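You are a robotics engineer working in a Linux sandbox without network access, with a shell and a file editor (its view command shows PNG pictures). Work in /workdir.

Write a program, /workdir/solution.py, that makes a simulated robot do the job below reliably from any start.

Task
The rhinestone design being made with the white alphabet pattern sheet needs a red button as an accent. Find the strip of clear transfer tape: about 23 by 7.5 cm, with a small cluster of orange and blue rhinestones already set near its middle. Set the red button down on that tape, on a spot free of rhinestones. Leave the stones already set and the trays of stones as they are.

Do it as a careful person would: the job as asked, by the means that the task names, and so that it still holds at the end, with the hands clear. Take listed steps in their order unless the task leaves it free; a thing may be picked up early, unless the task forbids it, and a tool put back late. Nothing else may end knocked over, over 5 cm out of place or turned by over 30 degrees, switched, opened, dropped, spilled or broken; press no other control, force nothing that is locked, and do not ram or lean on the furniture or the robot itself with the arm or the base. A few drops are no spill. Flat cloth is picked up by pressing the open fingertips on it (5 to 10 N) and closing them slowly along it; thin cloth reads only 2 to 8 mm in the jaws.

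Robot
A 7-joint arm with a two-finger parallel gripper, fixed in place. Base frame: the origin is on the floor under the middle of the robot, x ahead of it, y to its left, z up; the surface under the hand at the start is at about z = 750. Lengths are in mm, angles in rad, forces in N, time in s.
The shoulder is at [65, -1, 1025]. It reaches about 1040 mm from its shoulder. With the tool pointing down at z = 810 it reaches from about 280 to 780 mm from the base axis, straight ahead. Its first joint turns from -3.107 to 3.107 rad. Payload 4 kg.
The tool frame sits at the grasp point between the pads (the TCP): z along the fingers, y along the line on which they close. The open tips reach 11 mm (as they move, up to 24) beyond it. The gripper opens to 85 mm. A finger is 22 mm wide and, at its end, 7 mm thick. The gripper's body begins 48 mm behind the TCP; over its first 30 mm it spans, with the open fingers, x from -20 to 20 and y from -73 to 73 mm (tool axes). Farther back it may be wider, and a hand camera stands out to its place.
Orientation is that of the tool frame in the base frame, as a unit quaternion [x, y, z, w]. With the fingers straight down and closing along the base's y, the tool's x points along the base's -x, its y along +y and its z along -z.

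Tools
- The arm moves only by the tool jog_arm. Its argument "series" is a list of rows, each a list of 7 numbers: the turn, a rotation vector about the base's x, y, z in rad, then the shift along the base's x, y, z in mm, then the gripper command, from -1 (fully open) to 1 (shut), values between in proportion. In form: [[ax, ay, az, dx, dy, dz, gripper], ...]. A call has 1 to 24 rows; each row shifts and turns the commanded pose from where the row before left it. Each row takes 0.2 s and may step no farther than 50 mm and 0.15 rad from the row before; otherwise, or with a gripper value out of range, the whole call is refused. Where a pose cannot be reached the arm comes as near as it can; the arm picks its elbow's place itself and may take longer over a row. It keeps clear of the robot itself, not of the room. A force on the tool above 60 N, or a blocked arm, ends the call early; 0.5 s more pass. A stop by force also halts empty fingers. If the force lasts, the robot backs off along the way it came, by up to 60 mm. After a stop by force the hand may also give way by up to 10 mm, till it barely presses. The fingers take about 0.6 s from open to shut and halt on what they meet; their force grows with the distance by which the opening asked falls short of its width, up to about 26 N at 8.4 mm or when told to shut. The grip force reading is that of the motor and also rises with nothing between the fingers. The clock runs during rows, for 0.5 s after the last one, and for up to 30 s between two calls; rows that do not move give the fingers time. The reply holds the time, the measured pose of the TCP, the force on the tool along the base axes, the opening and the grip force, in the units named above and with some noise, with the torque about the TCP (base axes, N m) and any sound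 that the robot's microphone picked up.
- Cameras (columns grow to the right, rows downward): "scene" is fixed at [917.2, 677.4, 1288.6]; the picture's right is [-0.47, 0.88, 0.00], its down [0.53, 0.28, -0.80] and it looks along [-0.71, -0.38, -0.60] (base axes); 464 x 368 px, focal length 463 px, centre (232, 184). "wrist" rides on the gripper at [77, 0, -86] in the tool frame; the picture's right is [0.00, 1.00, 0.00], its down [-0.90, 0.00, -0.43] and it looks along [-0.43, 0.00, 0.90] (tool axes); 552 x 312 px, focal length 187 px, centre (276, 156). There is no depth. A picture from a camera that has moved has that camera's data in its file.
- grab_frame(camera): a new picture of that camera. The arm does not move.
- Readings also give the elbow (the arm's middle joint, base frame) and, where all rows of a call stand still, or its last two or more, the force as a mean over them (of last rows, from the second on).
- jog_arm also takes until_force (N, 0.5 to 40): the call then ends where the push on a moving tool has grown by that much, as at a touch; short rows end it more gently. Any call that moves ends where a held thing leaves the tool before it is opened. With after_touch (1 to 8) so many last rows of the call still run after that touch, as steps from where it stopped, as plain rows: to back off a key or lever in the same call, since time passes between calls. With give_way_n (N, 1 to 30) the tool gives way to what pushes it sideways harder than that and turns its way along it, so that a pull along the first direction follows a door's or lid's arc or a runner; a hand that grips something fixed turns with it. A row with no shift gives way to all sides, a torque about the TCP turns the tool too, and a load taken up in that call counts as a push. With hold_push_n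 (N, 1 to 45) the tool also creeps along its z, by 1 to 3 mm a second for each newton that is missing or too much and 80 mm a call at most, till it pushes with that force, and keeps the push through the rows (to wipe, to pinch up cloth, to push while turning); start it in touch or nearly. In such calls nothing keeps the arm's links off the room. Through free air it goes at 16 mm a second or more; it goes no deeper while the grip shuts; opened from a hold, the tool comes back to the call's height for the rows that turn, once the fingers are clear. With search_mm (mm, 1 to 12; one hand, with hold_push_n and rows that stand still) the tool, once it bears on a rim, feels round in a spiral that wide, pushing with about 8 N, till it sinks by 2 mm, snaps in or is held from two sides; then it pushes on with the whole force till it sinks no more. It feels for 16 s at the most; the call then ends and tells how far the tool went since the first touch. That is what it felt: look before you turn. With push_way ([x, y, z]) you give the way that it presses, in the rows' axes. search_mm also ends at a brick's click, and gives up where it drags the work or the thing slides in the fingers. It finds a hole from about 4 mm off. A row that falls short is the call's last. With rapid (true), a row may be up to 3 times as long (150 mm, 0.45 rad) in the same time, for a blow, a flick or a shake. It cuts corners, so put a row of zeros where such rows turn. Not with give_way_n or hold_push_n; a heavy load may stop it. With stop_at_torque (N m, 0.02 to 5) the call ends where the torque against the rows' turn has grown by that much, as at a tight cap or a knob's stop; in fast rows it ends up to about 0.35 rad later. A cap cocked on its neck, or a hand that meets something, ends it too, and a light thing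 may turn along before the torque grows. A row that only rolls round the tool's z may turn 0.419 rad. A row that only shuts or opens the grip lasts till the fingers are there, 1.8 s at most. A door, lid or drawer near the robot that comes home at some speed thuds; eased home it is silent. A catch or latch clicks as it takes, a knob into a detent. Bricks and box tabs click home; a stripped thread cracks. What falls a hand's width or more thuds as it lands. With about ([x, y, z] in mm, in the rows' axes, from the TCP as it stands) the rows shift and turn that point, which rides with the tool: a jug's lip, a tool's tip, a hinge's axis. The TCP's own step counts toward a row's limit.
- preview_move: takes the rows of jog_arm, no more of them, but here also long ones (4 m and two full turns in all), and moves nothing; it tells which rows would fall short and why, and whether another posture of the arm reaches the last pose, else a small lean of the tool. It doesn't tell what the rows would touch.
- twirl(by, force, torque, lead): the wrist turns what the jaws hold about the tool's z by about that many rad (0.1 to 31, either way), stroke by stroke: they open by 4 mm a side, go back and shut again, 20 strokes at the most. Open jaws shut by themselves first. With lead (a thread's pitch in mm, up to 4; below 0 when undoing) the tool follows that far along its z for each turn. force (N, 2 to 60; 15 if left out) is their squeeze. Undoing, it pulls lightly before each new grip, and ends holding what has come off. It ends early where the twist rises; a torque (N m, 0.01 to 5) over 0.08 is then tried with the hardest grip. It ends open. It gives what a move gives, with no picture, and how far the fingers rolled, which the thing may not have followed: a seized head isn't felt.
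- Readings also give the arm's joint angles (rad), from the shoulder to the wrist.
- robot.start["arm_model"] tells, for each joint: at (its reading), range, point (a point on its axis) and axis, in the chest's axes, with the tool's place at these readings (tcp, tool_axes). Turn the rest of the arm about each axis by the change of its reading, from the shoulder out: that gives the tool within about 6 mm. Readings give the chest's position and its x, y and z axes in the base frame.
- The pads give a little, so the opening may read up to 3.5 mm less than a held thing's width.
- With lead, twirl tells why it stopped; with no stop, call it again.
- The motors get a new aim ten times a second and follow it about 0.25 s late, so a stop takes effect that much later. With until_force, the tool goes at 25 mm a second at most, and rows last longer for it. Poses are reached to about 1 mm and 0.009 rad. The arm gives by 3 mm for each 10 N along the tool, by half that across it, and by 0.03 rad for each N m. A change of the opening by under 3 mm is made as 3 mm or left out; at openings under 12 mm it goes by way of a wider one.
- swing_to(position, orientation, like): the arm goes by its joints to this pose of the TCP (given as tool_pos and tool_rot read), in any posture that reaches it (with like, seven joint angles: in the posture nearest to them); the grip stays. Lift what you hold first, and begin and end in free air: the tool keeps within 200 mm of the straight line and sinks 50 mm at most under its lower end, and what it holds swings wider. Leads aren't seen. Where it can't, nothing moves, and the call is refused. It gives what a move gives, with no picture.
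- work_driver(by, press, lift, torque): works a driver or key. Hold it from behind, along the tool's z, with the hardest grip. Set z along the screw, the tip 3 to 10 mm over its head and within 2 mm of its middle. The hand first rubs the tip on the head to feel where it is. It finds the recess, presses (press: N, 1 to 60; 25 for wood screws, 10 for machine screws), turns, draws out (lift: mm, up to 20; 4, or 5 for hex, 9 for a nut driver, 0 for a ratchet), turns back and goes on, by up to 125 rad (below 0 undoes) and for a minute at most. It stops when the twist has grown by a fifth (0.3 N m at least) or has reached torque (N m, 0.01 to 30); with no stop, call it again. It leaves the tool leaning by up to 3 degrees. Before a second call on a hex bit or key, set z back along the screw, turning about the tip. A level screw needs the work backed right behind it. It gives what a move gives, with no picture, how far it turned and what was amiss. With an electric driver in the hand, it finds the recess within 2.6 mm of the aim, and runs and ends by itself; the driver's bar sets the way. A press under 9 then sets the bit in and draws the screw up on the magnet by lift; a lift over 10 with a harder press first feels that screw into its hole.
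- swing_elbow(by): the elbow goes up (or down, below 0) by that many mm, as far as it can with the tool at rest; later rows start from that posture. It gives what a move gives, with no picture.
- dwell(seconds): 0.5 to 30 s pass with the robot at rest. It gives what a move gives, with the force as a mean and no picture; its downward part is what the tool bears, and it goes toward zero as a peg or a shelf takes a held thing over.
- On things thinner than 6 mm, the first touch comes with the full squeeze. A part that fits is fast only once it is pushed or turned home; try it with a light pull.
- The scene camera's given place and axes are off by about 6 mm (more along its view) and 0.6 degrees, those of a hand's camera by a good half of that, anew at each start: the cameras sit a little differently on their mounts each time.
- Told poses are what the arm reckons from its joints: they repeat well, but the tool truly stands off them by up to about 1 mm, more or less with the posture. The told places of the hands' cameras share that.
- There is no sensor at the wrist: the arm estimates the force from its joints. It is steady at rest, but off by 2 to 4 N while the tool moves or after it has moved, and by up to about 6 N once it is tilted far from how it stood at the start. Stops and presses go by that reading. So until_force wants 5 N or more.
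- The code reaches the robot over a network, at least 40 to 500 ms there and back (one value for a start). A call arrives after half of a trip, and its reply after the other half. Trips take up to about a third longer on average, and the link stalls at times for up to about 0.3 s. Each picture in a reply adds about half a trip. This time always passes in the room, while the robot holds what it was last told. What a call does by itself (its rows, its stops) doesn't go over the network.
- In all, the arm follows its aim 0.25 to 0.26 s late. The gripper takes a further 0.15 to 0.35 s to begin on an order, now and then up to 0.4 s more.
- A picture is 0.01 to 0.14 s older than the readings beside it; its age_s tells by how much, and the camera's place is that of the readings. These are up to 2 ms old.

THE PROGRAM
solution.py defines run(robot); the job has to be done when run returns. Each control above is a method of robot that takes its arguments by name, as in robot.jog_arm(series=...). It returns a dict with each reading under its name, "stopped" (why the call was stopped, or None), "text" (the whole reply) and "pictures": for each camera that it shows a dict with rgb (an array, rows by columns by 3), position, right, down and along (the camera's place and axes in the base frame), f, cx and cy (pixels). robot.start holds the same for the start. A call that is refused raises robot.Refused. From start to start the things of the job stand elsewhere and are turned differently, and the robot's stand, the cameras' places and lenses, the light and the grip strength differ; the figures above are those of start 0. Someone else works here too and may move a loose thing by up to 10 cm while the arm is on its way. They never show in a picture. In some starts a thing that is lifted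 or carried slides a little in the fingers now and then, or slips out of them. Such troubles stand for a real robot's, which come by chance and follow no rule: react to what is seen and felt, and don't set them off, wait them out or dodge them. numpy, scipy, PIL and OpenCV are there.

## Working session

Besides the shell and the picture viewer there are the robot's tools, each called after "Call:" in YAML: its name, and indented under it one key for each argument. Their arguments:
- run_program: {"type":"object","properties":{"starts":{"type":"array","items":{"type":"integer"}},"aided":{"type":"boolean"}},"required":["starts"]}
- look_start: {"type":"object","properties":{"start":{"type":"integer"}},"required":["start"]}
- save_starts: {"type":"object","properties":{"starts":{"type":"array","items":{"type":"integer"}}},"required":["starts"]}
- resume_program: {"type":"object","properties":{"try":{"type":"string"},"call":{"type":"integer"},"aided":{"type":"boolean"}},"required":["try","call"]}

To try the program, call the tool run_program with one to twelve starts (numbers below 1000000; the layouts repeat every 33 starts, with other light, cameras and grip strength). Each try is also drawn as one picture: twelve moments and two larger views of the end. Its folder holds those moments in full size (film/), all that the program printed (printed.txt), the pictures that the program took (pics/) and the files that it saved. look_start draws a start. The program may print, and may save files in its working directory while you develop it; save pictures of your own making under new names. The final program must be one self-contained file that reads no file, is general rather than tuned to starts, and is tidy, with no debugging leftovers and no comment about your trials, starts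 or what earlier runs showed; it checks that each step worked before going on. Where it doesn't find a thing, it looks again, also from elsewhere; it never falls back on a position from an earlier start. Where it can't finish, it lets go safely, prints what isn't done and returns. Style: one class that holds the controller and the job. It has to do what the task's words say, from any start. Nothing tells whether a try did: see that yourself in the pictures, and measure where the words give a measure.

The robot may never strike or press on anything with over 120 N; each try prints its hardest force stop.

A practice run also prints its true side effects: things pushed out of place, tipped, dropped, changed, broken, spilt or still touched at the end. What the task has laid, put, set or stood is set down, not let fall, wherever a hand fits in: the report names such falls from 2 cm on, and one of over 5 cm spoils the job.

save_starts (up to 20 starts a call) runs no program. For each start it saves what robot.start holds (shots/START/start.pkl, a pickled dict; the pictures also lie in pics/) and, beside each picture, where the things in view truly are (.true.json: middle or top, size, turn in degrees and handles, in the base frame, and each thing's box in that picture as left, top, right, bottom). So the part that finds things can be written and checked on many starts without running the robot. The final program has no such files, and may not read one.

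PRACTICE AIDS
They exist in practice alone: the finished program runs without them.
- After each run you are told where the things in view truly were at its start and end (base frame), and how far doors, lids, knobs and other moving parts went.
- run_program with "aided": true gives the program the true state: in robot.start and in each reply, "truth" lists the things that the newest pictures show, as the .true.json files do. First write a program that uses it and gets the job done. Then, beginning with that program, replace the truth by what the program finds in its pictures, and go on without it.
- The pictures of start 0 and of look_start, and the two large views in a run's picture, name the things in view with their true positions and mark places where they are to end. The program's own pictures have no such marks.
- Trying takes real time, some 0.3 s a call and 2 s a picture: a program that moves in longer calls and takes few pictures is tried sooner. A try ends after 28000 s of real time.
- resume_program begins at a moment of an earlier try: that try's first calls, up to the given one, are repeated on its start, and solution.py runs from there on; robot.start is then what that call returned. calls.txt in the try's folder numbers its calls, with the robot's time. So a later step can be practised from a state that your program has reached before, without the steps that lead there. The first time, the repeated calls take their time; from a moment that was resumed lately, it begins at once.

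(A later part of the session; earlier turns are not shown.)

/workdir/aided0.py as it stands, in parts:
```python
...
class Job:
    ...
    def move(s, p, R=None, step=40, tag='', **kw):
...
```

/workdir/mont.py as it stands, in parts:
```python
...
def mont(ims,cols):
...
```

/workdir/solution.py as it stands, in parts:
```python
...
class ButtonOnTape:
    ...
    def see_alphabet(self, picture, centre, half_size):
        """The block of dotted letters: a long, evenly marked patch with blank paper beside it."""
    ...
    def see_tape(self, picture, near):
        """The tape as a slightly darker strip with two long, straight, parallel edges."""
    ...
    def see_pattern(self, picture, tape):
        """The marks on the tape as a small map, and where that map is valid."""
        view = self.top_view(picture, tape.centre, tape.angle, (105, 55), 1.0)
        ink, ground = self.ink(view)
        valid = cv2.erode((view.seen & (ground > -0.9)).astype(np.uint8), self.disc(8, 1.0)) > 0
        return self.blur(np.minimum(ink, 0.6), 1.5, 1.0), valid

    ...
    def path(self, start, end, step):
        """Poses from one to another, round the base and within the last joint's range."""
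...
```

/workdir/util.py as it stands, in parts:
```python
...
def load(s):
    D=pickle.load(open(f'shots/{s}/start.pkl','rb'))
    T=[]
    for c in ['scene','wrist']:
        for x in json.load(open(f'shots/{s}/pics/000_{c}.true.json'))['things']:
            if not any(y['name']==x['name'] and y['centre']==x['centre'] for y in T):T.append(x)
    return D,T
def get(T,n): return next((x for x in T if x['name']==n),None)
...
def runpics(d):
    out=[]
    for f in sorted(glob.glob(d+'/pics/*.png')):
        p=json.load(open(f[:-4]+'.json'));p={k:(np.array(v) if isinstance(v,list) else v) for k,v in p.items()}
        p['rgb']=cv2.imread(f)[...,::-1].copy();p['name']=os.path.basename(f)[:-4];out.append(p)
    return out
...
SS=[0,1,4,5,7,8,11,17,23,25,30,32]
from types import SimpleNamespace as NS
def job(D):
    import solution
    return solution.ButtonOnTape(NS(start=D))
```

```bash
cd /workdir && ls runs runs/005_start0 runs/005_start0/pics runs/005_start0/film; cat runs/005_start0/printed.txt; cat runs/005_start0/calls.txt | cut -c1-170 | head -120; cat mont.py
```

```text
runs:
003_start0
004_start0
004_start1
004_start11
004_start17
004_start23
004_start25
004_start30
004_start32
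004_start4
004_start5
004_start7
004_start8
005_start0
005_start11
005_start27

runs/005_start0:
calls.txt
film
film.png
pics
printed.txt
solution.py

runs/005_start0/film:
00_0s.png
01_13s.png
02_23s.png
03_42s.png
04_57s.png
05_68s.png
06_81s.png
07_95s.png
08_106s.png
09_121s.png
10_138s.png
11_153s.png

runs/005_start0/pics:
000_scene.json
000_scene.png
000_wrist.json
000_wrist.png
005_wrist.json
005_wrist.png
009_wrist.json
009_wrist.png
012_wrist.json
012_wrist.png
014_wrist.json
014_wrist.png
024_wrist.json
024_wrist.png
036_wrist.json
036_wrist.png
038_wrist.json
038_wrist.png
042_wrist.json
042_wrist.png
044_wrist.json
044_wrist.png
060_wrist.json
060_wrist.png
064_wrist.json
064_wrist.png
066_wrist.json
066_wrist.png
078_wrist.json
078_wrist.png
090_scene.json
090_scene.png
093_wrist.json
093_wrist.png
097_wrist.json
097_wrist.png
101_wrist.json
101_wrist.png
103_wrist.json
103_wrist.png
115_wrist.json
115_wrist.png
125_wrist.json
125_wrist.png
['stopped', 'text', 'taken', 'pictures']
tape 0.75 0.64 [341. 488.] -1.5 67.5 108
grasp [604.1 413.5] [ 5.000e-01 -5.000e-02  0.000e+00 -7.000e-01  2.433e+01  1.000e-02] roll [684.1317216  383.53817446] mount [-3.2 -1.3  0. ] 0.63
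hover 35.0 [603.6 413.3]
hover 12.0 [603.8 413.3]
stopped stopped in row 12: the force on the tool changed by as much as was asked; the commanded pose now lies on the row's line, as far along as the tool got [603.5, 414.0, 773.6]
table 0.4200436098425371
pinched 22.1 1.15
match 0.9
stopped stopped in row 2: the held thing left the tool; the commanded pose is now the measured one [390.8, 485.8, 782.2]
stopped stopped in row 9: the force on the tool changed by as much as was asked; the commanded pose now lies on the row's line, as far along as the tool got [391.5, 486.2, 777.8]
stopped stopped in row 6: the force on the tool changed by as much as was asked; the commanded pose now lies on the row's line, as far along as the tool got [390.9, 486.2, 777.8]
set 3.563647914983221 0.0
grasp [370.7 499.5] [ 15.35  -0.38   0.    -1.4  276.82  26.8 ] roll [684.1317216  383.53817446] mount [-2.8 -1.5 -0. ] 0.65
hover 35.0 [369.7 499.2]
hover 12.0 [369.8 499.1]
stopped stopped in row 11: the force on the tool changed by as much as was asked; the commanded pose now lies on the row's line, as far along as the tool got [369.9, 498.8, 774.4]
table 1.2751391983908889
pinched 0.0 2.19
grasp [363.2 477.4] [ 12.61   2.4    0.     1.4  256.72  21.32] roll [684.1317216  383.53817446] mount [-2.8 -1.5 -0. ] 0.65
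hover 35.0 [362.3 477.6]
hover 12.0 [362.1 477.3]
stopped stopped in row 11: the force on the tool changed by as much as was asked; the commanded pose now lies on the row's line, as far along as the tool got [362.8, 477.5, 774.4]
table 1.2751391983908889
pinched 21.6 0.27
match 0.36
set None 21.6
stopped stopped in row 6: the force on the tool changed by as much as was asked; the commanded pose now lies on the row's line, as far along as the tool got [362.6, 477.7, 775.7]
tape 0.79 0.43 [335. 475.] 174.0 68.25 151
grasp [363.1 477.1] [ 14.16   2.4    0.     1.4  256.7   24.41] roll [684.1317216  383.53817446] mount [-2.8 -1.2 -0. ] 0.66
hover 35.0 [361.9 477.9]
hover 12.0 [362.  477.7]
stopped stopped in row 12: the force on the tool changed by as much as was asked; the commanded pose now lies on the row's line, as far along as the tool got [363.0, 477.7, 774.7]
stopped stopped in row 5: the force on the tool changed by as much as was asked; the commanded pose now lies on the row's line, as far along as the tool got [362.9, 477.7, 774.7]
table 1.6314036202082889
pinched 21.6 0.11
match 0.88
stopped stopped in row 14: the force on the tool changed by as much as was asked; the commanded pose now lies on the row's line, as far along as the tool got [309.5, 477.1, 775.8]
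set 1.5447818971929337 21.6
match 0.97
end [24.8 -0.4] 32.75109564436333
Done: the red button lies on the tape, clear of the rhinestones.
1 1.6 s jog_arm
2 6.9 s jog_arm
3 8.0 s jog_arm
4 8.1 s grab_frame
5 10.2 s jog_arm
6 12.5 s jog_arm
7 12.6 s grab_frame
8 14.7 s jog_arm
9 16.4 s jog_arm
10 16.4 s grab_frame
11 17.5 s jog_arm
12 17.6 s grab_frame
13 18.8 s jog_arm
14 21.7 s jog_arm
15 22.9 s jog_arm
16 24.3 s jog_arm
17 26.0 s jog_arm
18 29.4 s jog_arm
19 29.5 s grab_frame
20 31.4 s jog_arm
21 31.9 s jog_arm
22 34.3 s jog_arm
23 36.0 s jog_arm
24 37.6 s jog_arm
25 39.4 s jog_arm
26 40.8 s jog_arm
27 42.3 s jog_arm
28 44.5 s jog_arm
29 44.5 s grab_frame
30 46.8 s jog_arm
31 46.8 s grab_frame
32 49.9 s jog_arm
33 51.5 s jog_arm
34 51.6 s grab_frame
35 52.6 s jog_arm
36 52.7 s grab_frame
37 53.9 s jog_arm
38 56.7 s jog_arm
39 57.9 s jog_arm
40 58.9 s jog_arm
41 59.8 s jog_arm
42 60.8 s jog_arm
43 62.4 s jog_arm
44 63.8 s jog_arm
45 65.5 s jog_arm
46 66.7 s jog_arm
47 68.3 s jog_arm
48 71.3 s jog_arm
49 71.3 s grab_frame
50 74.4 s jog_arm
51 76.1 s jog_arm
52 76.2 s grab_frame
53 77.2 s jog_arm
54 77.3 s grab_frame
55 78.5 s jog_arm
56 81.4 s jog_arm
57 82.5 s jog_arm
58 83.5 s jog_arm
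59 84.5 s jog_arm
60 85.4 s jog_arm
61 87.0 s jog_arm
62 88.8 s jog_arm
63 91.8 s jog_arm
64 91.8 s grab_frame
65 94.9 s jog_arm
66 96.7 s jog_arm
67 100.2 s jog_arm
68 102.0 s jog_arm
69 103.2 s jog_arm
70 105.0 s jog_arm
71 106.3 s jog_arm
72 107.9 s jog_arm
73 108.0 s grab_frame
74 111.9 s jog_arm
75 113.0 s jog_arm
76 113.1 s grab_frame
77 115.1 s jog_arm
78 116.7 s jog_arm
79 116.8 s grab_frame
80 119.8 s jog_arm
81 121.4 s jog_arm
82 121.5 s grab_frame
83 122.5 s jog_arm
84 122.6 s grab_frame
85 123.8 s jog_arm
86 126.8 s jog_arm
87 128.4 s jog_arm
88 129.6 s jog_arm
89 130.6 s jog_arm
90 131.6 s jog_arm
91 133.0 s jog_arm
92 134.7 s jog_arm
93 137.7 s jog_arm
94 137.8 s grab_frame
95 139.4 s jog_arm
96 142.8 s jog_arm
97 144.1 s jog_arm
98 145.9 s jog_arm
99 147.3 s jog_arm
100 148.8 s jog_arm
101 150.4 s jog_arm
102 151.6 s jog_arm
103 151.7 s grab_frame
104 153.2 s jog_arm
import sys,cv2,numpy as np
def mont(ims,cols):
    h=max(i.shape[0] for i in ims);w=max(i.shape[1] for i in ims)
    rows=(len(ims)+cols-1)//cols
    out=np.zeros((rows*h,cols*w,3),np.uint8)
    for k,i in enumerate(ims):
        if i.ndim==2:i=cv2.cvtColor(i,cv2.COLOR_GRAY2BGR)
        out[k//cols*h:k//cols*h+i.shape[0],k%cols*w:k%cols*w+i.shape[1]]=i
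    return out
```

```bash
cd /workdir && python -c "
import cv2,glob
from mont import mont
fs=['014','024','036','038','042','044','060','064']
ims=[cv2.imread(f'runs/005_start0/pics/{f}_wrist.png') for f in fs]
for i,f in zip(ims,fs): cv2.putText(i,f,(5,20),0,.7,(0,255,0),2)
cv2.imwrite('v/a.png',mont(ims,3))
"
```

```text
(no output)
```

View /workdir/v/a.png

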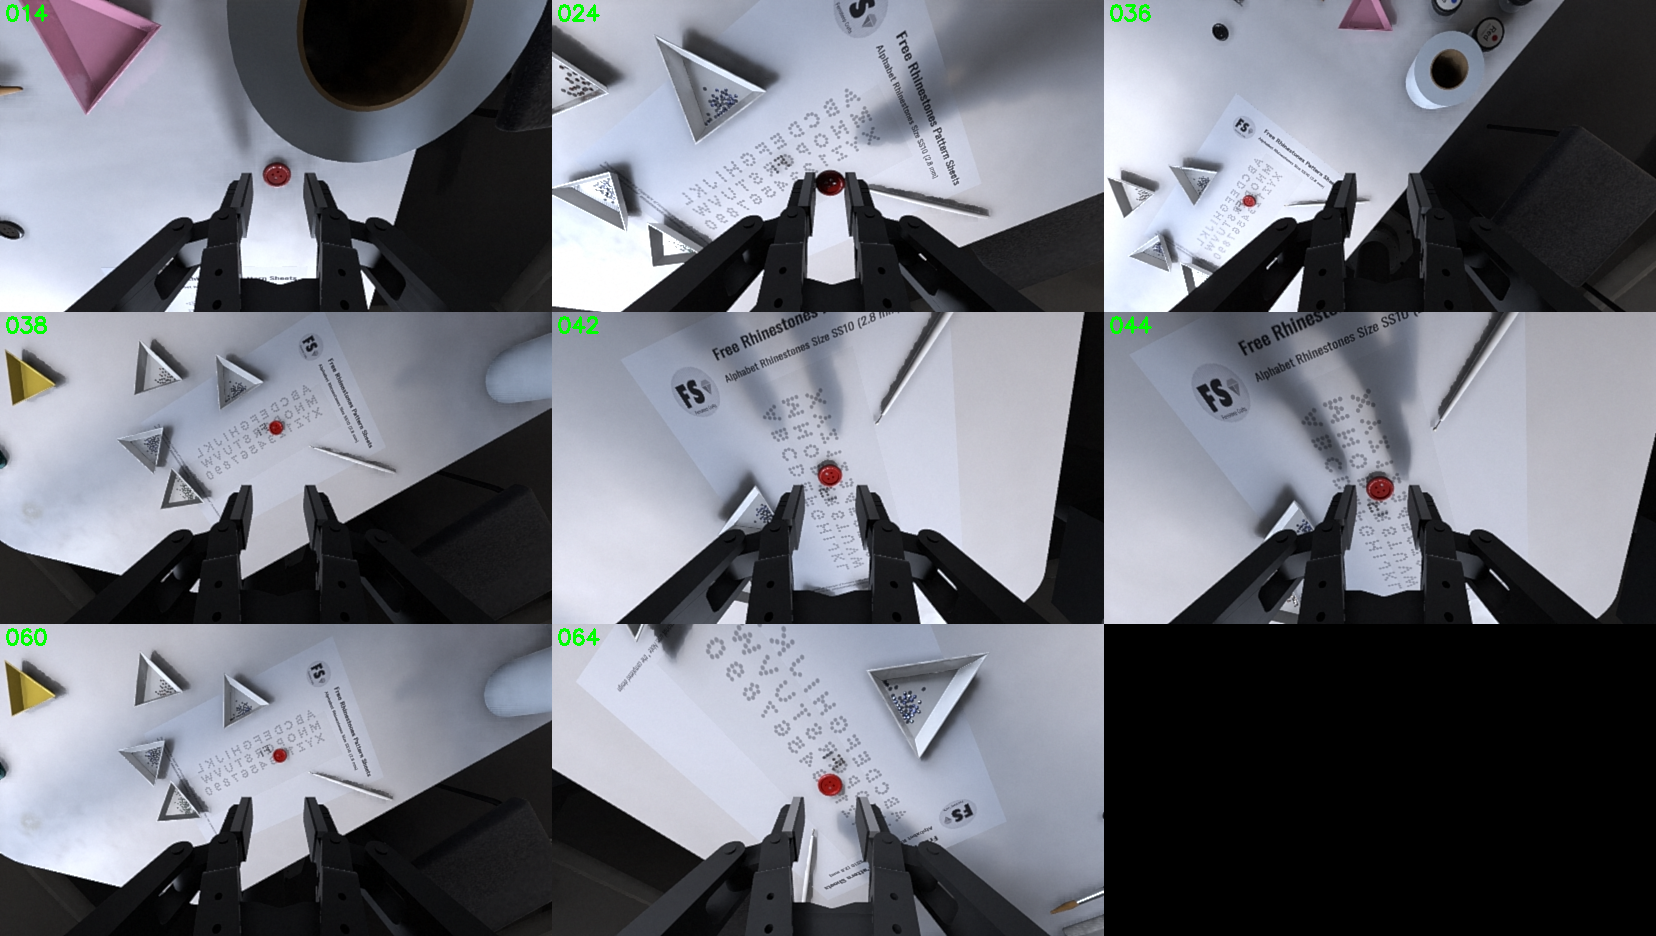

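```bash
cd /workdir && ls runs/005_start11/pics | grep png | tr '\n' ' '; grep -E "pinched|table|match|set|left" runs/005_start11/printed.txt | cut -c1-80 | head -60; python -c "
import cv2,glob
from mont import mont
fs=['005_start0/pics/024','005_start0/pics/078','005_start0/pics/115','005_start0/pics/014']
ims=[cv2.resize(cv2.imread(f'runs/{f}_wrist.png')[140:240,216:336],None,fx=4,fy=4,interpolation=cv2.INTER_CUBIC) for f in fs]
for i,f in zip(ims,fs): cv2.putText(i,f,(5,20),0,.7,(0,255,0),2)
cv2.imwrite('v/a.png',mont(ims,2))
"
```

```text
000_scene.png 000_wrist.png 005_wrist.png 009_wrist.png 012_wrist.png 014_wrist.png 023_wrist.png 034_scene.png 037_wrist.png 041_wrist.png 045_wrist.png 047_wrist.png 056_wrist.png 066_scene.png 070_wrist.png 073_wrist.png 077_wrist.png 079_wrist.png 088_wrist.png 099_scene.png 102_wrist.png 106_wrist.png 109_wrist.png 111_wrist.png 120_wrist.png 129_scene.png 132_wrist.png 136_wrist.png 139_wrist.png 141_wrist.png 152_wrist.png 162_scene.png 165_wrist.png 168_wrist.png 172_wrist.png 174_wrist.png 182_wrist.png 191_scene.png 194_wrist.png 197_wrist.png 200_wrist.png 203_wrist.png 210_wrist.png 219_scene.png 222_wrist.png 225_wrist.png 228_wrist.png 230_wrist.png 238_wrist.png 247_scene.png 250_wrist.png table 0.21089704940709453
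pinched 21.6 0.74
match 0.5
set 1.2471207818874745 21.6
table 0.21089704940709453
pinched 21.6 0.34
match 0.39
set 0.5471207818875428 21.6
table 0.244743015315521
pinched 21.6 0.3
match 0.5
set None 21.6
table 0.244743015315521
pinched 21.6 0.3
match 0.34
set 0.5471207818875428 21.6
table 0.6354004846589305
pinched 21.6 0.04
match 0.45
set 0.7733223937041203 21.6
table 0.23540048465883956
pinched 21.6 0.64
match 0.6
set 0.6553649238227308 21.2
table 0.169197062701528
pinched 21.2 0.79
match 0.29
set 0.8553649238227763 21.2
table 0.26919706270155075
pinched 21.6 0.6
match 0.31
set 0.873322393704143 21.6
Not done: the button could not be set down on the tape.
```

View /workdir/v/a.png

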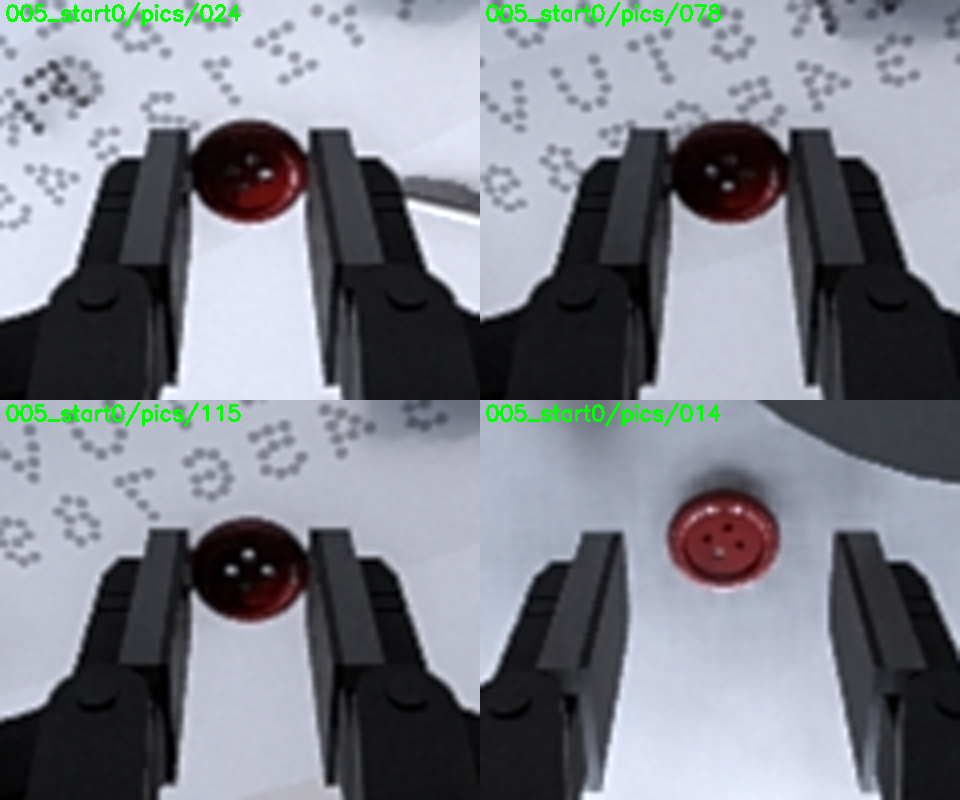

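```bash
cd /workdir && ls runs/005_start27/pics | grep png | head -12 | tr '\n' ' '; head -8 runs/005_start27/printed.txt | cut -c1-200; head -5 runs/005_start11/printed.txt | cut -c1-200; python -c "
import pickle
D=pickle.load(open('shots/0/start.pkl','rb'));print(D['arm_model']['range'])"
python -c "
import cv2,glob
from mont import mont
fs=['005_start11/pics/005','005_start11/pics/023','005_start11/pics/056','005_start11/pics/210','005_start27/pics/009','005_start27/pics/012']
import os
ims=[cv2.imread(f'runs/{f}_wrist.png') for f in fs if os.path.exists(f'runs/{f}_wrist.png')]
for i,f in zip(ims,fs): cv2.putText(i,f,(5,20),0,.7,(0,255,0),2)
cv2.imwrite('v/a.png',mont(ims,3))
"
```

```text
000_scene.png 000_wrist.png 005_wrist.png 009_wrist.png 012_wrist.png 016_wrist.png 020_wrist.png 024_wrist.png 027_wrist.png 031_wrist.png 035_wrist.png 039_wrist.png ['stopped', 'text', 'taken', 'pictures']
tape 0.67 0.57 [241. 588.] -1.5 69.0 84
grasp [509.  474.1] [ 1.6   0.29  0.   -0.52 16.94  0.06] roll [582.9947759  484.13553978] mount [ 3.6 -1.2 -0. ] 0.46
grasp [509.3 475.3] [ 1.23  0.12  0.   -0.7  19.02  0.05] roll [585.27191331 483.2710157 ] mount [ 4.7 -1.9  0. ] 0.51
grasp [509.  475.4] [ 1.78  0.12  0.   -0.7  17.03  0.05] roll [582.96443827 483.388309  ] mount [ 4.4 -1.6  0. ] 0.53
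grasp [509.6 475.2] [ 1.78  0.12  0.   -0.7  17.03  0.05] roll [583.58555866 483.19257675] mount [ 4.4 -1.6  0. ] 0.53
grasp [508.7 475.6] [ 1.78  0.12  0.   -0.7  17.03  0.05] roll [582.67339815 483.60960074] mount [ 4.2 -2.1  0. ] 0.54
grasp [508.9 475.2] [ 1.23  0.12  0.   -0.7  19.02  0.05] roll [584.90692933 483.22060151] mount [ 4.2 -2.1  0. ] 0.54
['stopped', 'text', 'taken', 'pictures']
tape 0.85 0.61 [292. 640.] 177.8 69.0 85
grasp [522.3 601. ] [ 1.68  0.92  0.14  0.   36.94  0.  ] roll [636.29243448 533.0143446 ] mount [ 0.6 -2.7  0. ] 0.56
hover 35.0 [520.3 600.6]
hover 12.0 [520.3 600.2]
[[-3.05433, 3.05433], [-2.19911, 2.19911], [-3.05433, 3.05433], [0.03491, 2.53073], [-3.05433, 3.05433], [-2.04204, 2.04204], [-3.05433, 3.05433]]
```

View /workdir/v/a.png

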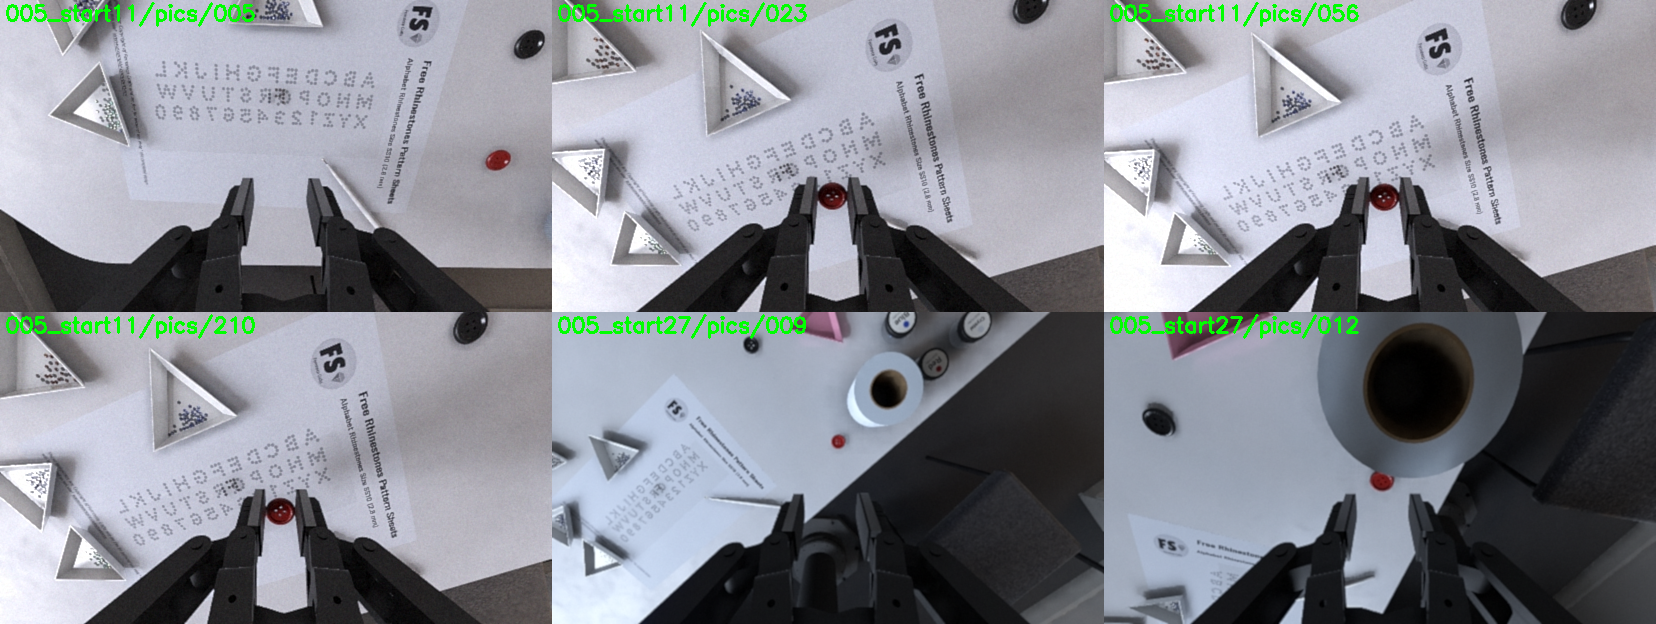

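```bash
cd /workdir && cat > t5.py <<'E'
from util import *
D,T=load(11);J=job(D)
P={p['name']:p for p in runpics('runs/005_start11')}
p=P['005_wrist']
a=J.see_alphabet(p,np.array([292,660.]),200);t=J.see_tape(p,a);print(a,t)
ims=[]
for n in ['005','023','056','210','238']:
    m,v=J.see_pattern(P[n+'_wrist'],t)
    im=np.clip(m*600,0,255).astype(np.uint8);im=cv2.cvtColor(im,cv2.COLOR_GRAY2BGR);im[~v,2]=120
    ims.append(cv2.resize(im,None,fx=3,fy=3))
    print(n,J.see_alphabet(P[n+'_wrist'],a.centre,200))
cv2.imwrite('v/a.png',mont(ims,2))
E
python t5.py
```

```text
namespace(score=0.8521867394447327, centre=array([296.5, 658.5]), angle=np.float64(3.089232776029963)) namespace(score=0.6055192947387695, angle=np.float64(3.1023227454199205), centre=array([294.23559004, 639.07392352]), width=np.float64(69.0))
005 namespace(score=0.8564900159835815, centre=array([298., 660.]), angle=np.float64(3.089232776029963))
023 namespace(score=0.6523526906967163, centre=array([295., 657.]), angle=np.float64(3.089232776029963))
056 namespace(score=0.6499623656272888, centre=array([295., 657.]), angle=np.float64(3.089232776029963))
210 namespace(score=0.652193009853363, centre=array([295., 657.]), angle=np.float64(3.089232776029963))
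238 namespace(score=0.6119928359985352, centre=array([295., 657.]), angle=np.float64(3.089232776029963))
```

View /workdir/v/a.png

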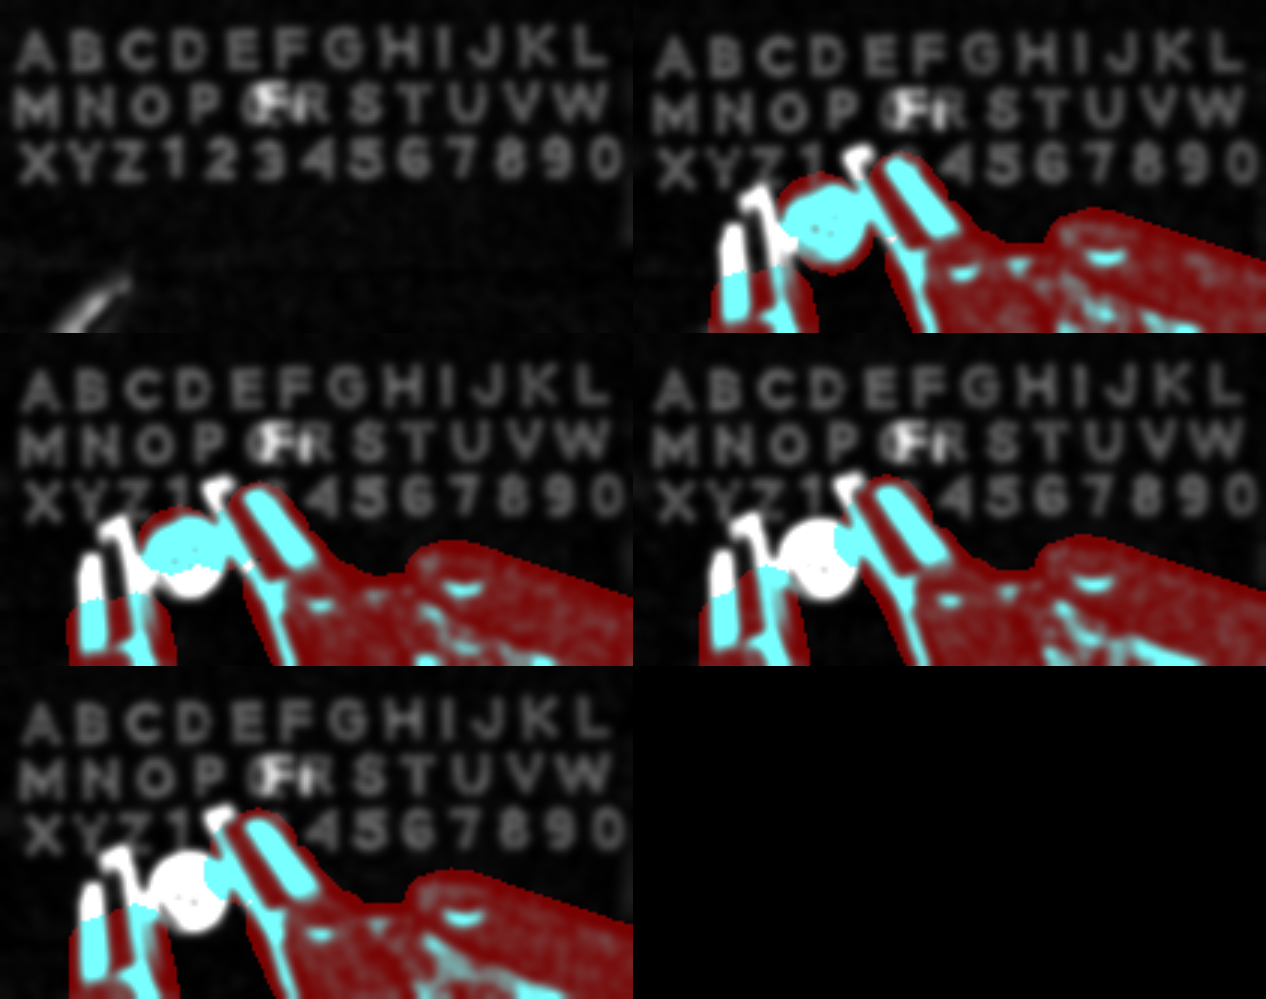

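```bash
cd /workdir && cp solution.py sol_v1.py && cat > solution.py <<'E'
import numpy as np
def run(robot):
    g=1-2*36/85
    print('start',robot.start['tool_pos'],robot.start['ft_force'])
    def st(dz,n=1,**k):
        r=robot.jog_arm(series=[[0,0,0,0,0,dz,g]]*n,**k)
        print(dz,n,r['tool_pos'],r['ft_force'][2],r['stopped'] and r['stopped'][:20])
    st(0)
    for i in range(12): st(0.3)
    for i in range(8): st(-0.3)
    st(5);st(0);st(-3);st(0);st(-1);st(-.5);st(-.5);st(.5);st(.5);st(.5)
E
```

```text
(no output)
```

Call:
resume_program:
  try: "005_start0"
  call: 14

```text
start 0: the program ran to its end; ended at 46 s after 31 calls; force stops 0; side effects: none; picture: runs/006_start0/film.png
truly, at the start (base frame, mm): button middle [604.0, 414.0, 752.0], turned -63.0 degrees; transfer tape middle [341.0, 488.0, 750.0], its own corners [[455.0, 518.0, 750.0], [229.0, 525.0, 750.0], [227.0, 457.0, 750.0], [453.0, 450.0, 750.0]], 100% lying open; tray of green stones middle [198.0, 505.0, 755.0], turned 67.0 degrees; tray of purple stones middle [188.0, 586.0, 755.0], turned 131.0 degrees; pattern sheet middle [350.0, 500.0, 750.0], its own corners [[503.0, 598.0, 750.0], [207.0, 612.0, 750.0], [197.0, 402.0, 750.0], [494.0, 388.0, 750.0]], 100% lying open; tray of orange stones middle [276.0, 642.0, 755.0], turned -46.0 degrees; tray of blue stones middle [353.0, 591.0, 756.0], turned 89.0 degrees; yellow sorting tray middle [105.0, 731.0, 755.0], turned -160.0 degrees; squeegee middle [-25.0, 715.0, 756.0], turned -102.0 degrees; wax picker middle [443.0, 399.0, 753.0], turned 131.0 degrees
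truly, at the end (base frame, mm): button middle [604.0, 414.0, 752.0], turned -63.0 degrees; transfer tape middle [341.0, 488.0, 750.0], its own corners [[455.0, 518.0, 750.0], [229.0, 525.0, 750.0], [227.0, 457.0, 750.0], [453.0, 450.0, 750.0]], 100% lying open; roll of transfer tape middle [685.0, 385.0, 784.0], turned 180.0 degrees; pink sorting tray middle [696.0, 497.0, 755.0], turned -85.0 degrees; wax picker middle [443.0, 399.0, 753.0], turned 131.0 degrees; button middle [560.0, 652.0, 752.0], turned 180.0 degrees; pattern sheet middle [350.0, 500.0, 750.0], its own corners [[503.0, 598.0, 750.0], [207.0, 612.0, 750.0], [197.0, 402.0, 750.0], [494.0, 388.0, 750.0]], 100% lying open; tray of blue stones middle [353.0, 591.0, 756.0], turned 89.0 degrees; tray of orange stones middle [276.0, 642.0, 755.0], turned -46.0 degrees; tray of green stones middle [198.0, 505.0, 755.0], turned 67.0 degrees; tray of purple stones middle [188.0, 586.0, 755.0], turned 131.0 degrees
truly, parts that move: tweezer leg turns from 0 (shut) to 4 (open) degrees: -0 at the start, -0 to -0 on the way, -0 at the end
start [603.6, 413.9, 773.6] [-0.5, 1.4, 3.4]
0 1 [603.7, 413.9, 773.6] 3.0 None
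0.3 1 [603.7, 413.9, 773.6] 2.8 None
0.3 1 [603.7, 413.9, 773.6] 2.9 None
0.3 1 [604.3, 412.7, 774.6] 2.6 None
0.3 1 [604.2, 412.9, 774.5] 2.5 None
0.3 1 [604.2, 412.9, 774.4] 2.7 None
0.3 1 [604.2, 412.9, 774.5] 2.5 None
0.3 1 [604.2, 413.1, 776.0] 1.9 None
0.3 1 [604.2, 413.1, 775.8] 2.0 None
0.3 1 [604.2, 413.1, 775.7] 1.7 None
0.3 1 [604.0, 413.2, 776.8] 1.2 None
0.3 1 [604.0, 413.2, 776.7] 1.2 None
0.3 1 [604.0, 413.2, 776.6] 1.1 None
-0.3 1 [604.0, 413.2, 776.7] 1.2 None
-0.3 1 [604.0, 413.2, 776.7] 1.1 None
-0.3 1 [604.0, 413.2, 776.7] 1.3 None
-0.3 1 [604.0, 413.0, 775.5] 1.2 None
-0.3 1 [604.0, 413.1, 775.7] 1.1 None
-0.3 1 [604.0, 413.0, 775.7] 1.3 None
-0.3 1 [603.8, 413.0, 774.4] 1.1 None
-0.3 1 [603.8, 412.9, 774.5] 1.1 None
5 1 [603.8, 413.0, 779.8] 1.5 None
0 1 [603.8, 413.1, 779.5] 1.5 None
-3 1 [604.1, 413.0, 776.2] 2.0 None
0 1 [603.9, 413.0, 776.4] 1.8 None
-1 1 [603.8, 413.2, 775.6] 1.1 None
-0.5 1 [603.8, 413.2, 775.7] 1.1 None
-0.5 1 [603.7, 413.1, 774.6] 0.8 None
0.5 1 [603.7, 413.1, 774.7] 0.8 None
0.5 1 [603.8, 413.2, 775.8] 1.0 None
0.5 1 [603.8, 413.1, 775.6] 0.8 None
```

```bash
cd /workdir && cp sol_v1.py core.py && python - <<'E'
import re
s=open('core.py').read()
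def rep(a,b,n=1):
    global s
    assert s.count(a)==n,(a,s.count(a))
    s=s.replace(a,b)
def cut(a,b,new):
    global s
    i=s.index(a);j=s.index(b,i) if b else len(s)
    s=s[:i]+new+s[j:]

rep("from types import SimpleNamespace\n","from itertools import product\nfrom types import SimpleNamespace\n")
rep("""    CARRY_HEIGHT = 35.0
    PINCH_HEIGHT = 0.6
""","""    CARRY_HEIGHT = 35.0
    LOOK_HEIGHT = 12.0
    PINCH_HEIGHT = 0.5
""")
rep("""        self.grip = -1.0
        self.tape = self.button = self.roll = self.grasp = None
""","""        self.grip = -1.0
        self.slipped = False
        self.tape = self.button = self.grasp = None
        self.rolls = []
        self.grasps_tried = []
""")
rep("""        return SimpleNamespace(shade=shade, seen=seen, places=places, local=local, u=u, v=v,
                               pitch=pitch, rows=rows)""","""        return SimpleNamespace(shade=shade, seen=seen, places=places, local=local, u=u, v=v,
                               pitch=pitch)""")
cut("    def see_marks(","    def see_roll(",'''    def printed(self, places, alphabet):
        """Which places lie in the block of letters."""
        from_letters = np.abs((places - alphabet.centre) @ self.axes(alphabet.angle).T)
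        return (from_letters < np.array(self.ALPHABET_SIZE) / 2 + [12, 8]).all(axis=-1)

    def see_marks(self, picture, tape, alphabet):
        """Places of stones and other things on and about the tape, but for print and button."""
        view = self.top_view(picture, tape.centre, tape.angle, (150, 70), 0.75)
        ink = self.blur(self.ink(view)[0], 0.6, view.pitch)
        printed = self.printed(view.places, alphabet)
        dots = view.seen & printed & (ink > 0.08) & (ink == cv2.dilate(ink, self.disc(3, view.pitch)))
        if dots.sum() < 20:
            return np.empty((0, 2))
        limit = np.median(ink[dots]) * np.where(printed, 1.55, 0.6)
        marks = view.places[view.seen & (ink > limit)]
        for button in self.see_buttons(picture):
            marks = marks[np.linalg.norm(marks - button, axis=1) > self.BUTTON_RADIUS + 4]
        return marks

    def stone_darkness(self, picture, stones):
        """How dark a picture is at or just beside the stones' places; hidden counts as dark."""
        middle, half_size = stones.mean(axis=0), 130
        view = self.top_view(picture, middle, 0.0, (half_size, half_size), 1.0)
        ink, ground = self.ink(view)
        darkness = np.where(view.seen & (ground > -0.9), self.blur(ink, 0.8, view.pitch), 1.0)
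        cols, rows = np.round(stones - middle + half_size).astype(int).T
        return max(darkness[rows + down, cols + right].mean()
                   for down, right in product(range(-7, 8), repeat=2))

    def tape_unmoved(self, picture):
        """Whether the stones, and so the tape, still lie where they lay when it was found."""
        return self.stone_darkness(picture, self.tape.stones) > 0.6 * self.tape.darkness

''')
cut("    def see_roll(","        view = self.top_view(picture, near, 0.0, (280",'''    def note_roll(self, picture, near):
        """Notes the roll of tape, the one tall thing about: a dark core in a bright ring."""
''')
rep("""        return view.places[peak] if score[peak] > 1.5 else None
""","""        if score[peak] > 1.5:
            roll = view.places[peak]
            self.rolls = [old for old in self.rolls if np.linalg.norm(old - roll) > 45] + [roll]
""")
rep("""        things = (view.seen & ~floor & (contrast > 0.12)
                  & (distance > self.BUTTON_RADIUS + 6) & (distance < 65))
        return view.places[things], np.minimum(contrast[things], 0.5) * view.pitch ** 2
""","""        things = (view.seen & ~floor & ~self.printed(view.places, self.tape.alphabet)
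                  & (contrast > 0.12) & (distance > self.BUTTON_RADIUS + 6) & (distance < 65))
        weights = np.minimum(contrast[things], 0.5) * view.pitch ** 2
        return (np.vstack([view.places[things], self.tape.marks]),
                np.concatenate([weights, np.ones(len(self.tape.marks))]))
""")
cut("        reply = self.robot.grab_frame(camera=camera)","        if camera == \"wrist\":\n            if abs",'''        picture = dict(self.robot.grab_frame(camera=camera)["pictures"][camera])
''')
rep("pinch = turn.apply([-min(7.0, 50 * lean), 0, tip])","pinch = turn.apply([-min(7.5, 45 * lean), 0, tip])")
cut("    def roll_clearance(","    # -------------------------------------------------------------------- motion",'''    def gap_to_roll(self, points, margin):
        """The gap between the roll and those of some points that come below its top."""
        low = points[points[:, 2] < self.TABLE_Z + self.ROLL_HEIGHT + margin, :2]
        distances = [np.linalg.norm(low - roll, axis=1) for roll in self.rolls]
        return np.min(distances, initial=np.inf) - self.ROLL_RADIUS

    def hand_clearance(self, pose):
        """The gap between the roll and the hand, which widens from its tips up."""
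        tip = self.tip_length(self.OPENING)
        hand = [[x * (12 + 0.12 * up), y * (25 + 0.47 * up), tip - up]
                for up in range(0, 101, 10) for x in (-1, 1) for y in np.linspace(-1, 1, 7)]
        return self.gap_to_roll(pose[:3] + self.attitude(*pose[3:]).apply(hand), 8.0)

    def sight_clearance(self, pose, place):
        """The gap between the roll and the hand camera's line of sight to a place."""
        camera = pose[:3] + self.attitude(*pose[3:]).apply(self.camera_mount)
        return self.gap_to_roll(np.linspace([*place, self.TABLE_Z], camera, 60), 0.0)

''')
cut("        for first in range(0, len(rows), 24):","    def shift_height(",'''        for first in range(0, len(rows), 24):
            self.reading = self.robot.jog_arm(series=rows[first:first + 24], **options)
            if self.reading["stopped"]:
                self.slipped |= "left the tool" in self.reading["stopped"]
                break
        if self.reading["stopped"] or np.linalg.norm(self.aim[:3] - self.reading["tool_pos"]) > 6:
            if options:
                self.aim[2] = self.reading["tool_pos"][2]
            else:
                self.take_measured_pose()
            return False
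        return True

''')
cut("    def set_opening(","    # ----------------------------------------------------------------- searching",'''    def set_opening(self, width):
        self.grip, self.slipped = 1 - 2 * width / 85.0, False
        self.reading = self.robot.jog_arm(series=[[0.0] * 6 + [self.grip]] * 2)

    def touch_down(self, expected):
        """Lowers the hand till it meets something. Gives the fingers' height there, or None."""
        previous = np.inf
        for _ in range(5):
            if self.shift_height(expected - 10 - self.tip_height(), 1.0, until_force=6) or self.slipped:
                return None
            height = self.tip_height()
            if height < expected + 1.5 or height > previous - 0.5:
                return height
            previous = height
        return None

    def settle_at(self, height):
        """Brings the fingers to a height in one step from above; tiny steps are not followed."""
        for _ in range(3):
            self.shift_height(height + 3.5 - self.tip_height())
            self.reading = self.robot.dwell(seconds=0.5)
            self.shift_height(height - self.tip_height())
            if abs(height - self.tip_height()) < 0.4:
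                return True
        return False

    def holding(self):
        return self.grip == 1 and not self.slipped and 16 < self.reading["gripper_width"] < 26

    @staticmethod
    def require(condition, problem):
        if not condition:
            raise RuntimeError(problem)

''')
cut("            stones = (np.abs(self.on_tape(tape.marks","    def find_tape(",'''            central = (np.abs(self.on_tape(tape.marks, tape)) < [45, tape.width / 2]).all(axis=1)
            if tape.score > 0.4 and 20 < central.sum() < 900:
                tape.alphabet, tape.viewpoint, tape.stones = alphabet, pose, tape.marks[central]
                tape.darkness = self.stone_darkness(picture, tape.stones)
                self.tape = tape
                return True
        return False

''')
rep("""            yield self.look("scene") if self.tape else self.robot.start["pictures"]["scene"]
""","""            yield self.look("scene")
""")
cut("    def choose_grasp(",None,'''    def choose_grasp(self, picture, spot):
        """The yaw and lean that keep hand and camera clear of the button's neighbours."""
        self.note_roll(picture, self.button)
        places, weights = self.see_clutter(picture, self.button)
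        lean_at_spot = self.least_lean(spot, self.bearing(spot))
        failed = np.array([grasp.yaw for grasp in self.grasps_tried
                           if np.linalg.norm(grasp.place - self.button) < 6])
        options = []
        for twist, extra_lean in product(np.radians(np.arange(-160, 161, 10)), (0, 0.05, 0.1, 0.15)):
            yaw = self.bearing(self.button) + twist
            lean = self.least_lean(self.button, yaw)
            if lean is None:
                continue
            lean = max(lean, lean_at_spot) + extra_lean
            pose = self.pinch_pose(self.button, 0, yaw, lean)
            gap = self.hand_clearance(pose)
            sight = self.sight_clearance(pose + [0, 0, self.LOOK_HEIGHT, 0, 0], self.button)
            outside = np.abs((places - self.button) @ self.axes(yaw).T) - [13, 30]
            crowding = (weights * np.exp(-np.linalg.norm(np.maximum(outside, 0), axis=1) / 4)).sum()
            if gap > 2 and self.reachable(pose + [0, 0, self.CARRY_HEIGHT, 0, 0]):
                cost = (0.3 * twist ** 2 + 8 * lean + 30 * lean ** 2 + 0.5 * crowding
                        + 0.02 * max(25 - gap, 0) ** 2 + 0.06 * max(16 - sight, 0) ** 2
                        + 4 * np.exp(-(self.wrap(failed - yaw) / 0.3) ** 2).sum())
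                options.append((cost, yaw, lean))
        self.require(options, "the button lies where the hand cannot take it")
        _, yaw, lean = min(options)
        return SimpleNamespace(place=self.button, yaw=yaw, lean=lean, table=0.0)

    def yaw_at(self, place):
        """The yaw nearest to the grasp's at which the hand reaches a place with the same lean."""
        twist = self.wrap(self.grasp.yaw - self.bearing(self.grasp.place))
        twist = np.clip(twist + self.bearing(self.grasp.place) - self.bearing(place), -2.8, 2.8)
        for yaw in self.bearing(place) + np.linspace(twist, 0, 20):
            if self.reachable(self.pinch_pose(place, self.CARRY_HEIGHT, yaw, self.grasp.lean)):
                break
        return yaw

    # ------------------------------------------------------------------- the job

    def pick_up(self):
        """Comes down over the button under the camera's watch and pinches it by its rim."""
        def pose(height):
            return self.pinch_pose(self.button, height, self.grasp.yaw, self.grasp.lean)

        self.grasps_tried.append(self.grasp)
        for height, go in ((self.CARRY_HEIGHT, self.travel), (self.LOOK_HEIGHT, self.move)):
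            self.require(go(pose(height)), "the hand did not get down to the button")
            buttons = self.see_buttons(self.look(), 0.25)
            self.require(buttons, "the button is not to be seen under the hand")
            self.button = buttons[0]
            self.require(np.linalg.norm(self.button - self.grasp.place) < 12, "the button has moved")
        self.require(self.move(pose(7.0), 3.0), "the hand did not get down to the button")
        table = self.touch_down(0.0)
        self.require(table is not None and table < self.BUTTON_THICKNESS - 1.2,
                     "the fingers did not come down beside the button")
        self.grasp.table = table
        growth = self.tip_length(2 * self.BUTTON_RADIUS) - self.tip_length(self.OPENING)
        self.settle_at(table + self.PINCH_HEIGHT + growth)
        self.set_opening(0)
        self.require(self.holding(), "the fingers missed the button")
        self.shift_height(self.CARRY_HEIGHT, 8.0)
        self.require(self.holding(), "the button slipped out as it was lifted")

    def carry(self, place):
        """Carries the button to above a place, low unless the roll is in the way."""
        goal = self.pinch_pose(place, self.CARRY_HEIGHT, self.yaw_at(place), self.grasp.lean)
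        least_gap = min(8.0, self.hand_clearance(self.aim) - 1, self.hand_clearance(goal) - 1)
        blocked = any(self.hand_clearance(pose) < least_gap for pose in self.path(self.aim, goal, 10.0))
        arrived = self.travel(goal) if blocked else self.move(goal, 20.0)
        return arrived and self.holding()

    def lower(self):
        """Lowers the button till it bears. False if it is no longer held or meets nothing."""
        expected = self.grasp.table + self.PINCH_HEIGHT
        self.shift_height(min(expected + 8 - self.tip_height(), 0), 6.0)
        return self.holding() and self.touch_down(expected) is not None and self.holding()

    def let_go(self):
        """Opens and draws back. Empty fingers rise first, lest they drag what they rest on."""
        if self.reading["gripper_width"] > 2 and not self.slipped:
            self.set_opening(max(self.RELEASE_OPENING, self.reading["gripper_width"] + 5))
        self.shift_height(20.0, 5.0)
        self.set_opening(self.OPENING)

    def back_out(self):
        """Leaves the hand empty, open and high; a button still held goes back to where it lay."""
        if self.holding():
            self.carry(self.grasp.place)
        if self.holding():
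            self.lower()
        if self.grip == 1:
            self.let_go()
        self.rise()

    def check_result(self):
        """Looks whether the button lies wholly on the tape and clear of the stones."""
        self.travel(self.tape.viewpoint)
        picture = self.look()
        if not self.tape_unmoved(picture):
            self.find_tape()
            picture = self.look()
        buttons = self.see_buttons(picture, 0.25)
        self.require(buttons, "the button is not to be seen on the tape")
        self.button = buttons[0]
        margin = (np.array([self.TAPE_LENGTH, self.tape.width]) / 2 - self.BUTTON_RADIUS
                  - np.abs(self.on_tape(self.button, self.tape)))
        self.require(margin.min() > 4, "the button does not lie wholly on the tape")
        room = np.linalg.norm(self.tape.marks - self.button, axis=1).min() - self.BUTTON_RADIUS
        self.require(room > 6, "the button lies too near to the rhinestones")

    def attempt(self):
        """One go at the whole transfer, with a check after each step."""
        if self.tape is None:
            self.find_tape()
        picture = self.find_button()
        spot = self.choose_spot()
        self.grasp = self.choose_grasp(picture, spot)
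        self.pick_up()
        self.require(self.carry(spot), "the button did not get to the tape")
        if not self.tape_unmoved(self.look()):
            self.tape = None
        self.require(self.tape, "the tape has moved")
        self.require(self.lower(), "the button was not set down")
        self.let_go()
        self.button = spot
        self.check_result()
        self.rise()

    def run(self):
        self.set_opening(self.OPENING)
        scene = self.robot.start["pictures"]["scene"]
        for button in self.see_buttons(scene)[:1]:
            self.button = button
            self.note_roll(scene, button)
        for attempts_left in reversed(range(self.ATTEMPTS)):
            try:
                self.attempt()
            except (RuntimeError, self.robot.Refused) as problem:
                self.back_out()
                print(f"{'Trying again' if attempts_left else 'Not done'}: {problem}.")
            else:
                print("Done: the red button lies on the tape, clear of the rhinestones.")
                return


def run(robot):
    ButtonOnTape(robot).run()
''')
open('core.py','w').write(s)
E
cat > dbg.py <<'E'


def _wrap(name, show):
    f = getattr(ButtonOnTape, name)
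    def g(self, *a, **k):
        r = f(self, *a, **k)
        t = show(self, r, a)
        if t: print(t)
        return r
    setattr(ButtonOnTape, name, g)
R = lambda x, n=1: np.round(x, n).tolist() if x is not None else None
_wrap("see_tape", lambda s, r, a: f"tape {a[1].score:.2f} {r.score:.2f} {R(r.centre,0)} w{r.width}")
_wrap("choose_grasp", lambda s, r, a: f"grasp {R(r.place)} tw{np.degrees(r.yaw-s.bearing(r.place)):.0f} ln{r.lean:.2f} gap{s.hand_clearance(s.pinch_pose(r.place,0,r.yaw,r.lean)):.0f} rolls{R(s.rolls,0)} mc{s.mount_contrast:.2f}")
_wrap("touch_down", lambda s, r, a: f"touch {R(r,2)} w{s.reading['gripper_width']}")
_wrap("settle_at", lambda s, r, a: f"settle {r} {s.tip_height()-a[0]:.2f} b{R(s.button)}")
_wrap("stone_darkness", lambda s, r, a: f"dark {r:.2f} n{len(a[1])}")
_wrap("check_result", lambda s, r, a: f"end {R(s.on_tape(s.button,s.tape))} {R(s.button)}")
_wrap("move", lambda s, r, a: None if r or "as much as was asked" in str(s.reading["stopped"]) else f"move {str(s.reading['stopped'])[:50]} {s.reading['tool_pos']} h{s.tip_height():.1f}")
E
cat > mk.sh <<'E'
#!/bin/bash
cd /workdir; if [ "$1" = final ]; then cp core.py solution.py; else cat core.py dbg.py $1 > solution.py; fi
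python -c "import solution"
E
chmod +x mk.sh; ./mk.sh; sed -i 's/import solution$/import core as solution/' util.py
cat > t6.py <<'E'
from util import *
import time
for s,first,others in [(11,'005',['023','056','210','238']),(0,'005',['024','038','060','078'])]:
    D,T=load(s);J=job(D)
    P={p['name']:p for p in runpics(f'runs/005_start{s}')}
    p=P[first+'_wrist'];c=np.array(get(T,'transfer tape')['centre'][:2],float)
    a=J.see_alphabet(p,c,200);t=J.see_tape(p,a);t.marks=J.see_marks(p,t,a);t.alphabet=a
    st=t.marks[(np.abs(J.on_tape(t.marks,t))<[45,t.width/2]).all(1)]
    print(s,len(st),round(J.stone_darkness(p,st),2),[round(J.stone_darkness(P[n+'_wrist'],st),2) for n in others])
    print(' neg',[round(J.stone_darkness(p,st+d),2) for d in np.array([[20,0],[-20,0],[0,20],[0,-20],[40,0],[-40,0],[60,10],[-60,-10]])])
    J.tape=t
for s in [0,11,27]:
    D,T=load(s);J=job(D);J.tape=t
    P={p['name']:p for p in runpics(f'runs/005_start{s}')}
    p=P['009_wrist'];J.button=J.see_buttons(p)[0];t0=time.time();g=J.choose_grasp(p,t.centre)
    po=J.pinch_pose(g.place,0,g.yaw,g.lean)
    print(g,np.degrees(g.yaw-J.bearing(g.place)),J.hand_clearance(po),J.sight_clearance(po+[0,0,12,0,0],g.place),time.time()-t0)
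E
python t6.py
```

```text
11 84 0.35 [np.float32(0.37), np.float32(0.37), np.float32(0.36), np.float32(0.36)]
 neg [np.float32(0.11), np.float32(0.15), np.float32(0.13), np.float32(0.12), np.float32(0.12), np.float32(0.11), np.float32(0.12), np.float32(0.12)]
0 108 0.38 [np.float32(0.4), np.float32(0.51), np.float32(0.11), np.float32(0.11)]
 neg [np.float32(0.12), np.float32(0.15), np.float32(0.12), np.float32(0.11), np.float32(0.1), np.float32(0.09), np.float32(0.12), np.float32(0.11)]
namespace(place=array([607.43524096, 414.36120321]), yaw=np.float64(2.5677733545750794), lean=np.float64(0.0), table=0.0) 110.0 26.081046796140228 48.44003745317531 0.11658692359924316
namespace(place=array([524.10114744, 598.87453144]), yaw=np.float64(0.911514023674656), lean=np.float64(0.13), table=0.0) 0.0 36.86779256006798 94.64856872708671 0.24397683143615723
namespace(place=array([507.5151774 , 470.77549544]), yaw=np.float64(3.079756852104754), lean=np.float64(0.0), table=0.0) 130.0 16.391625331317634 37.43117626371358 0.11699843406677246
```

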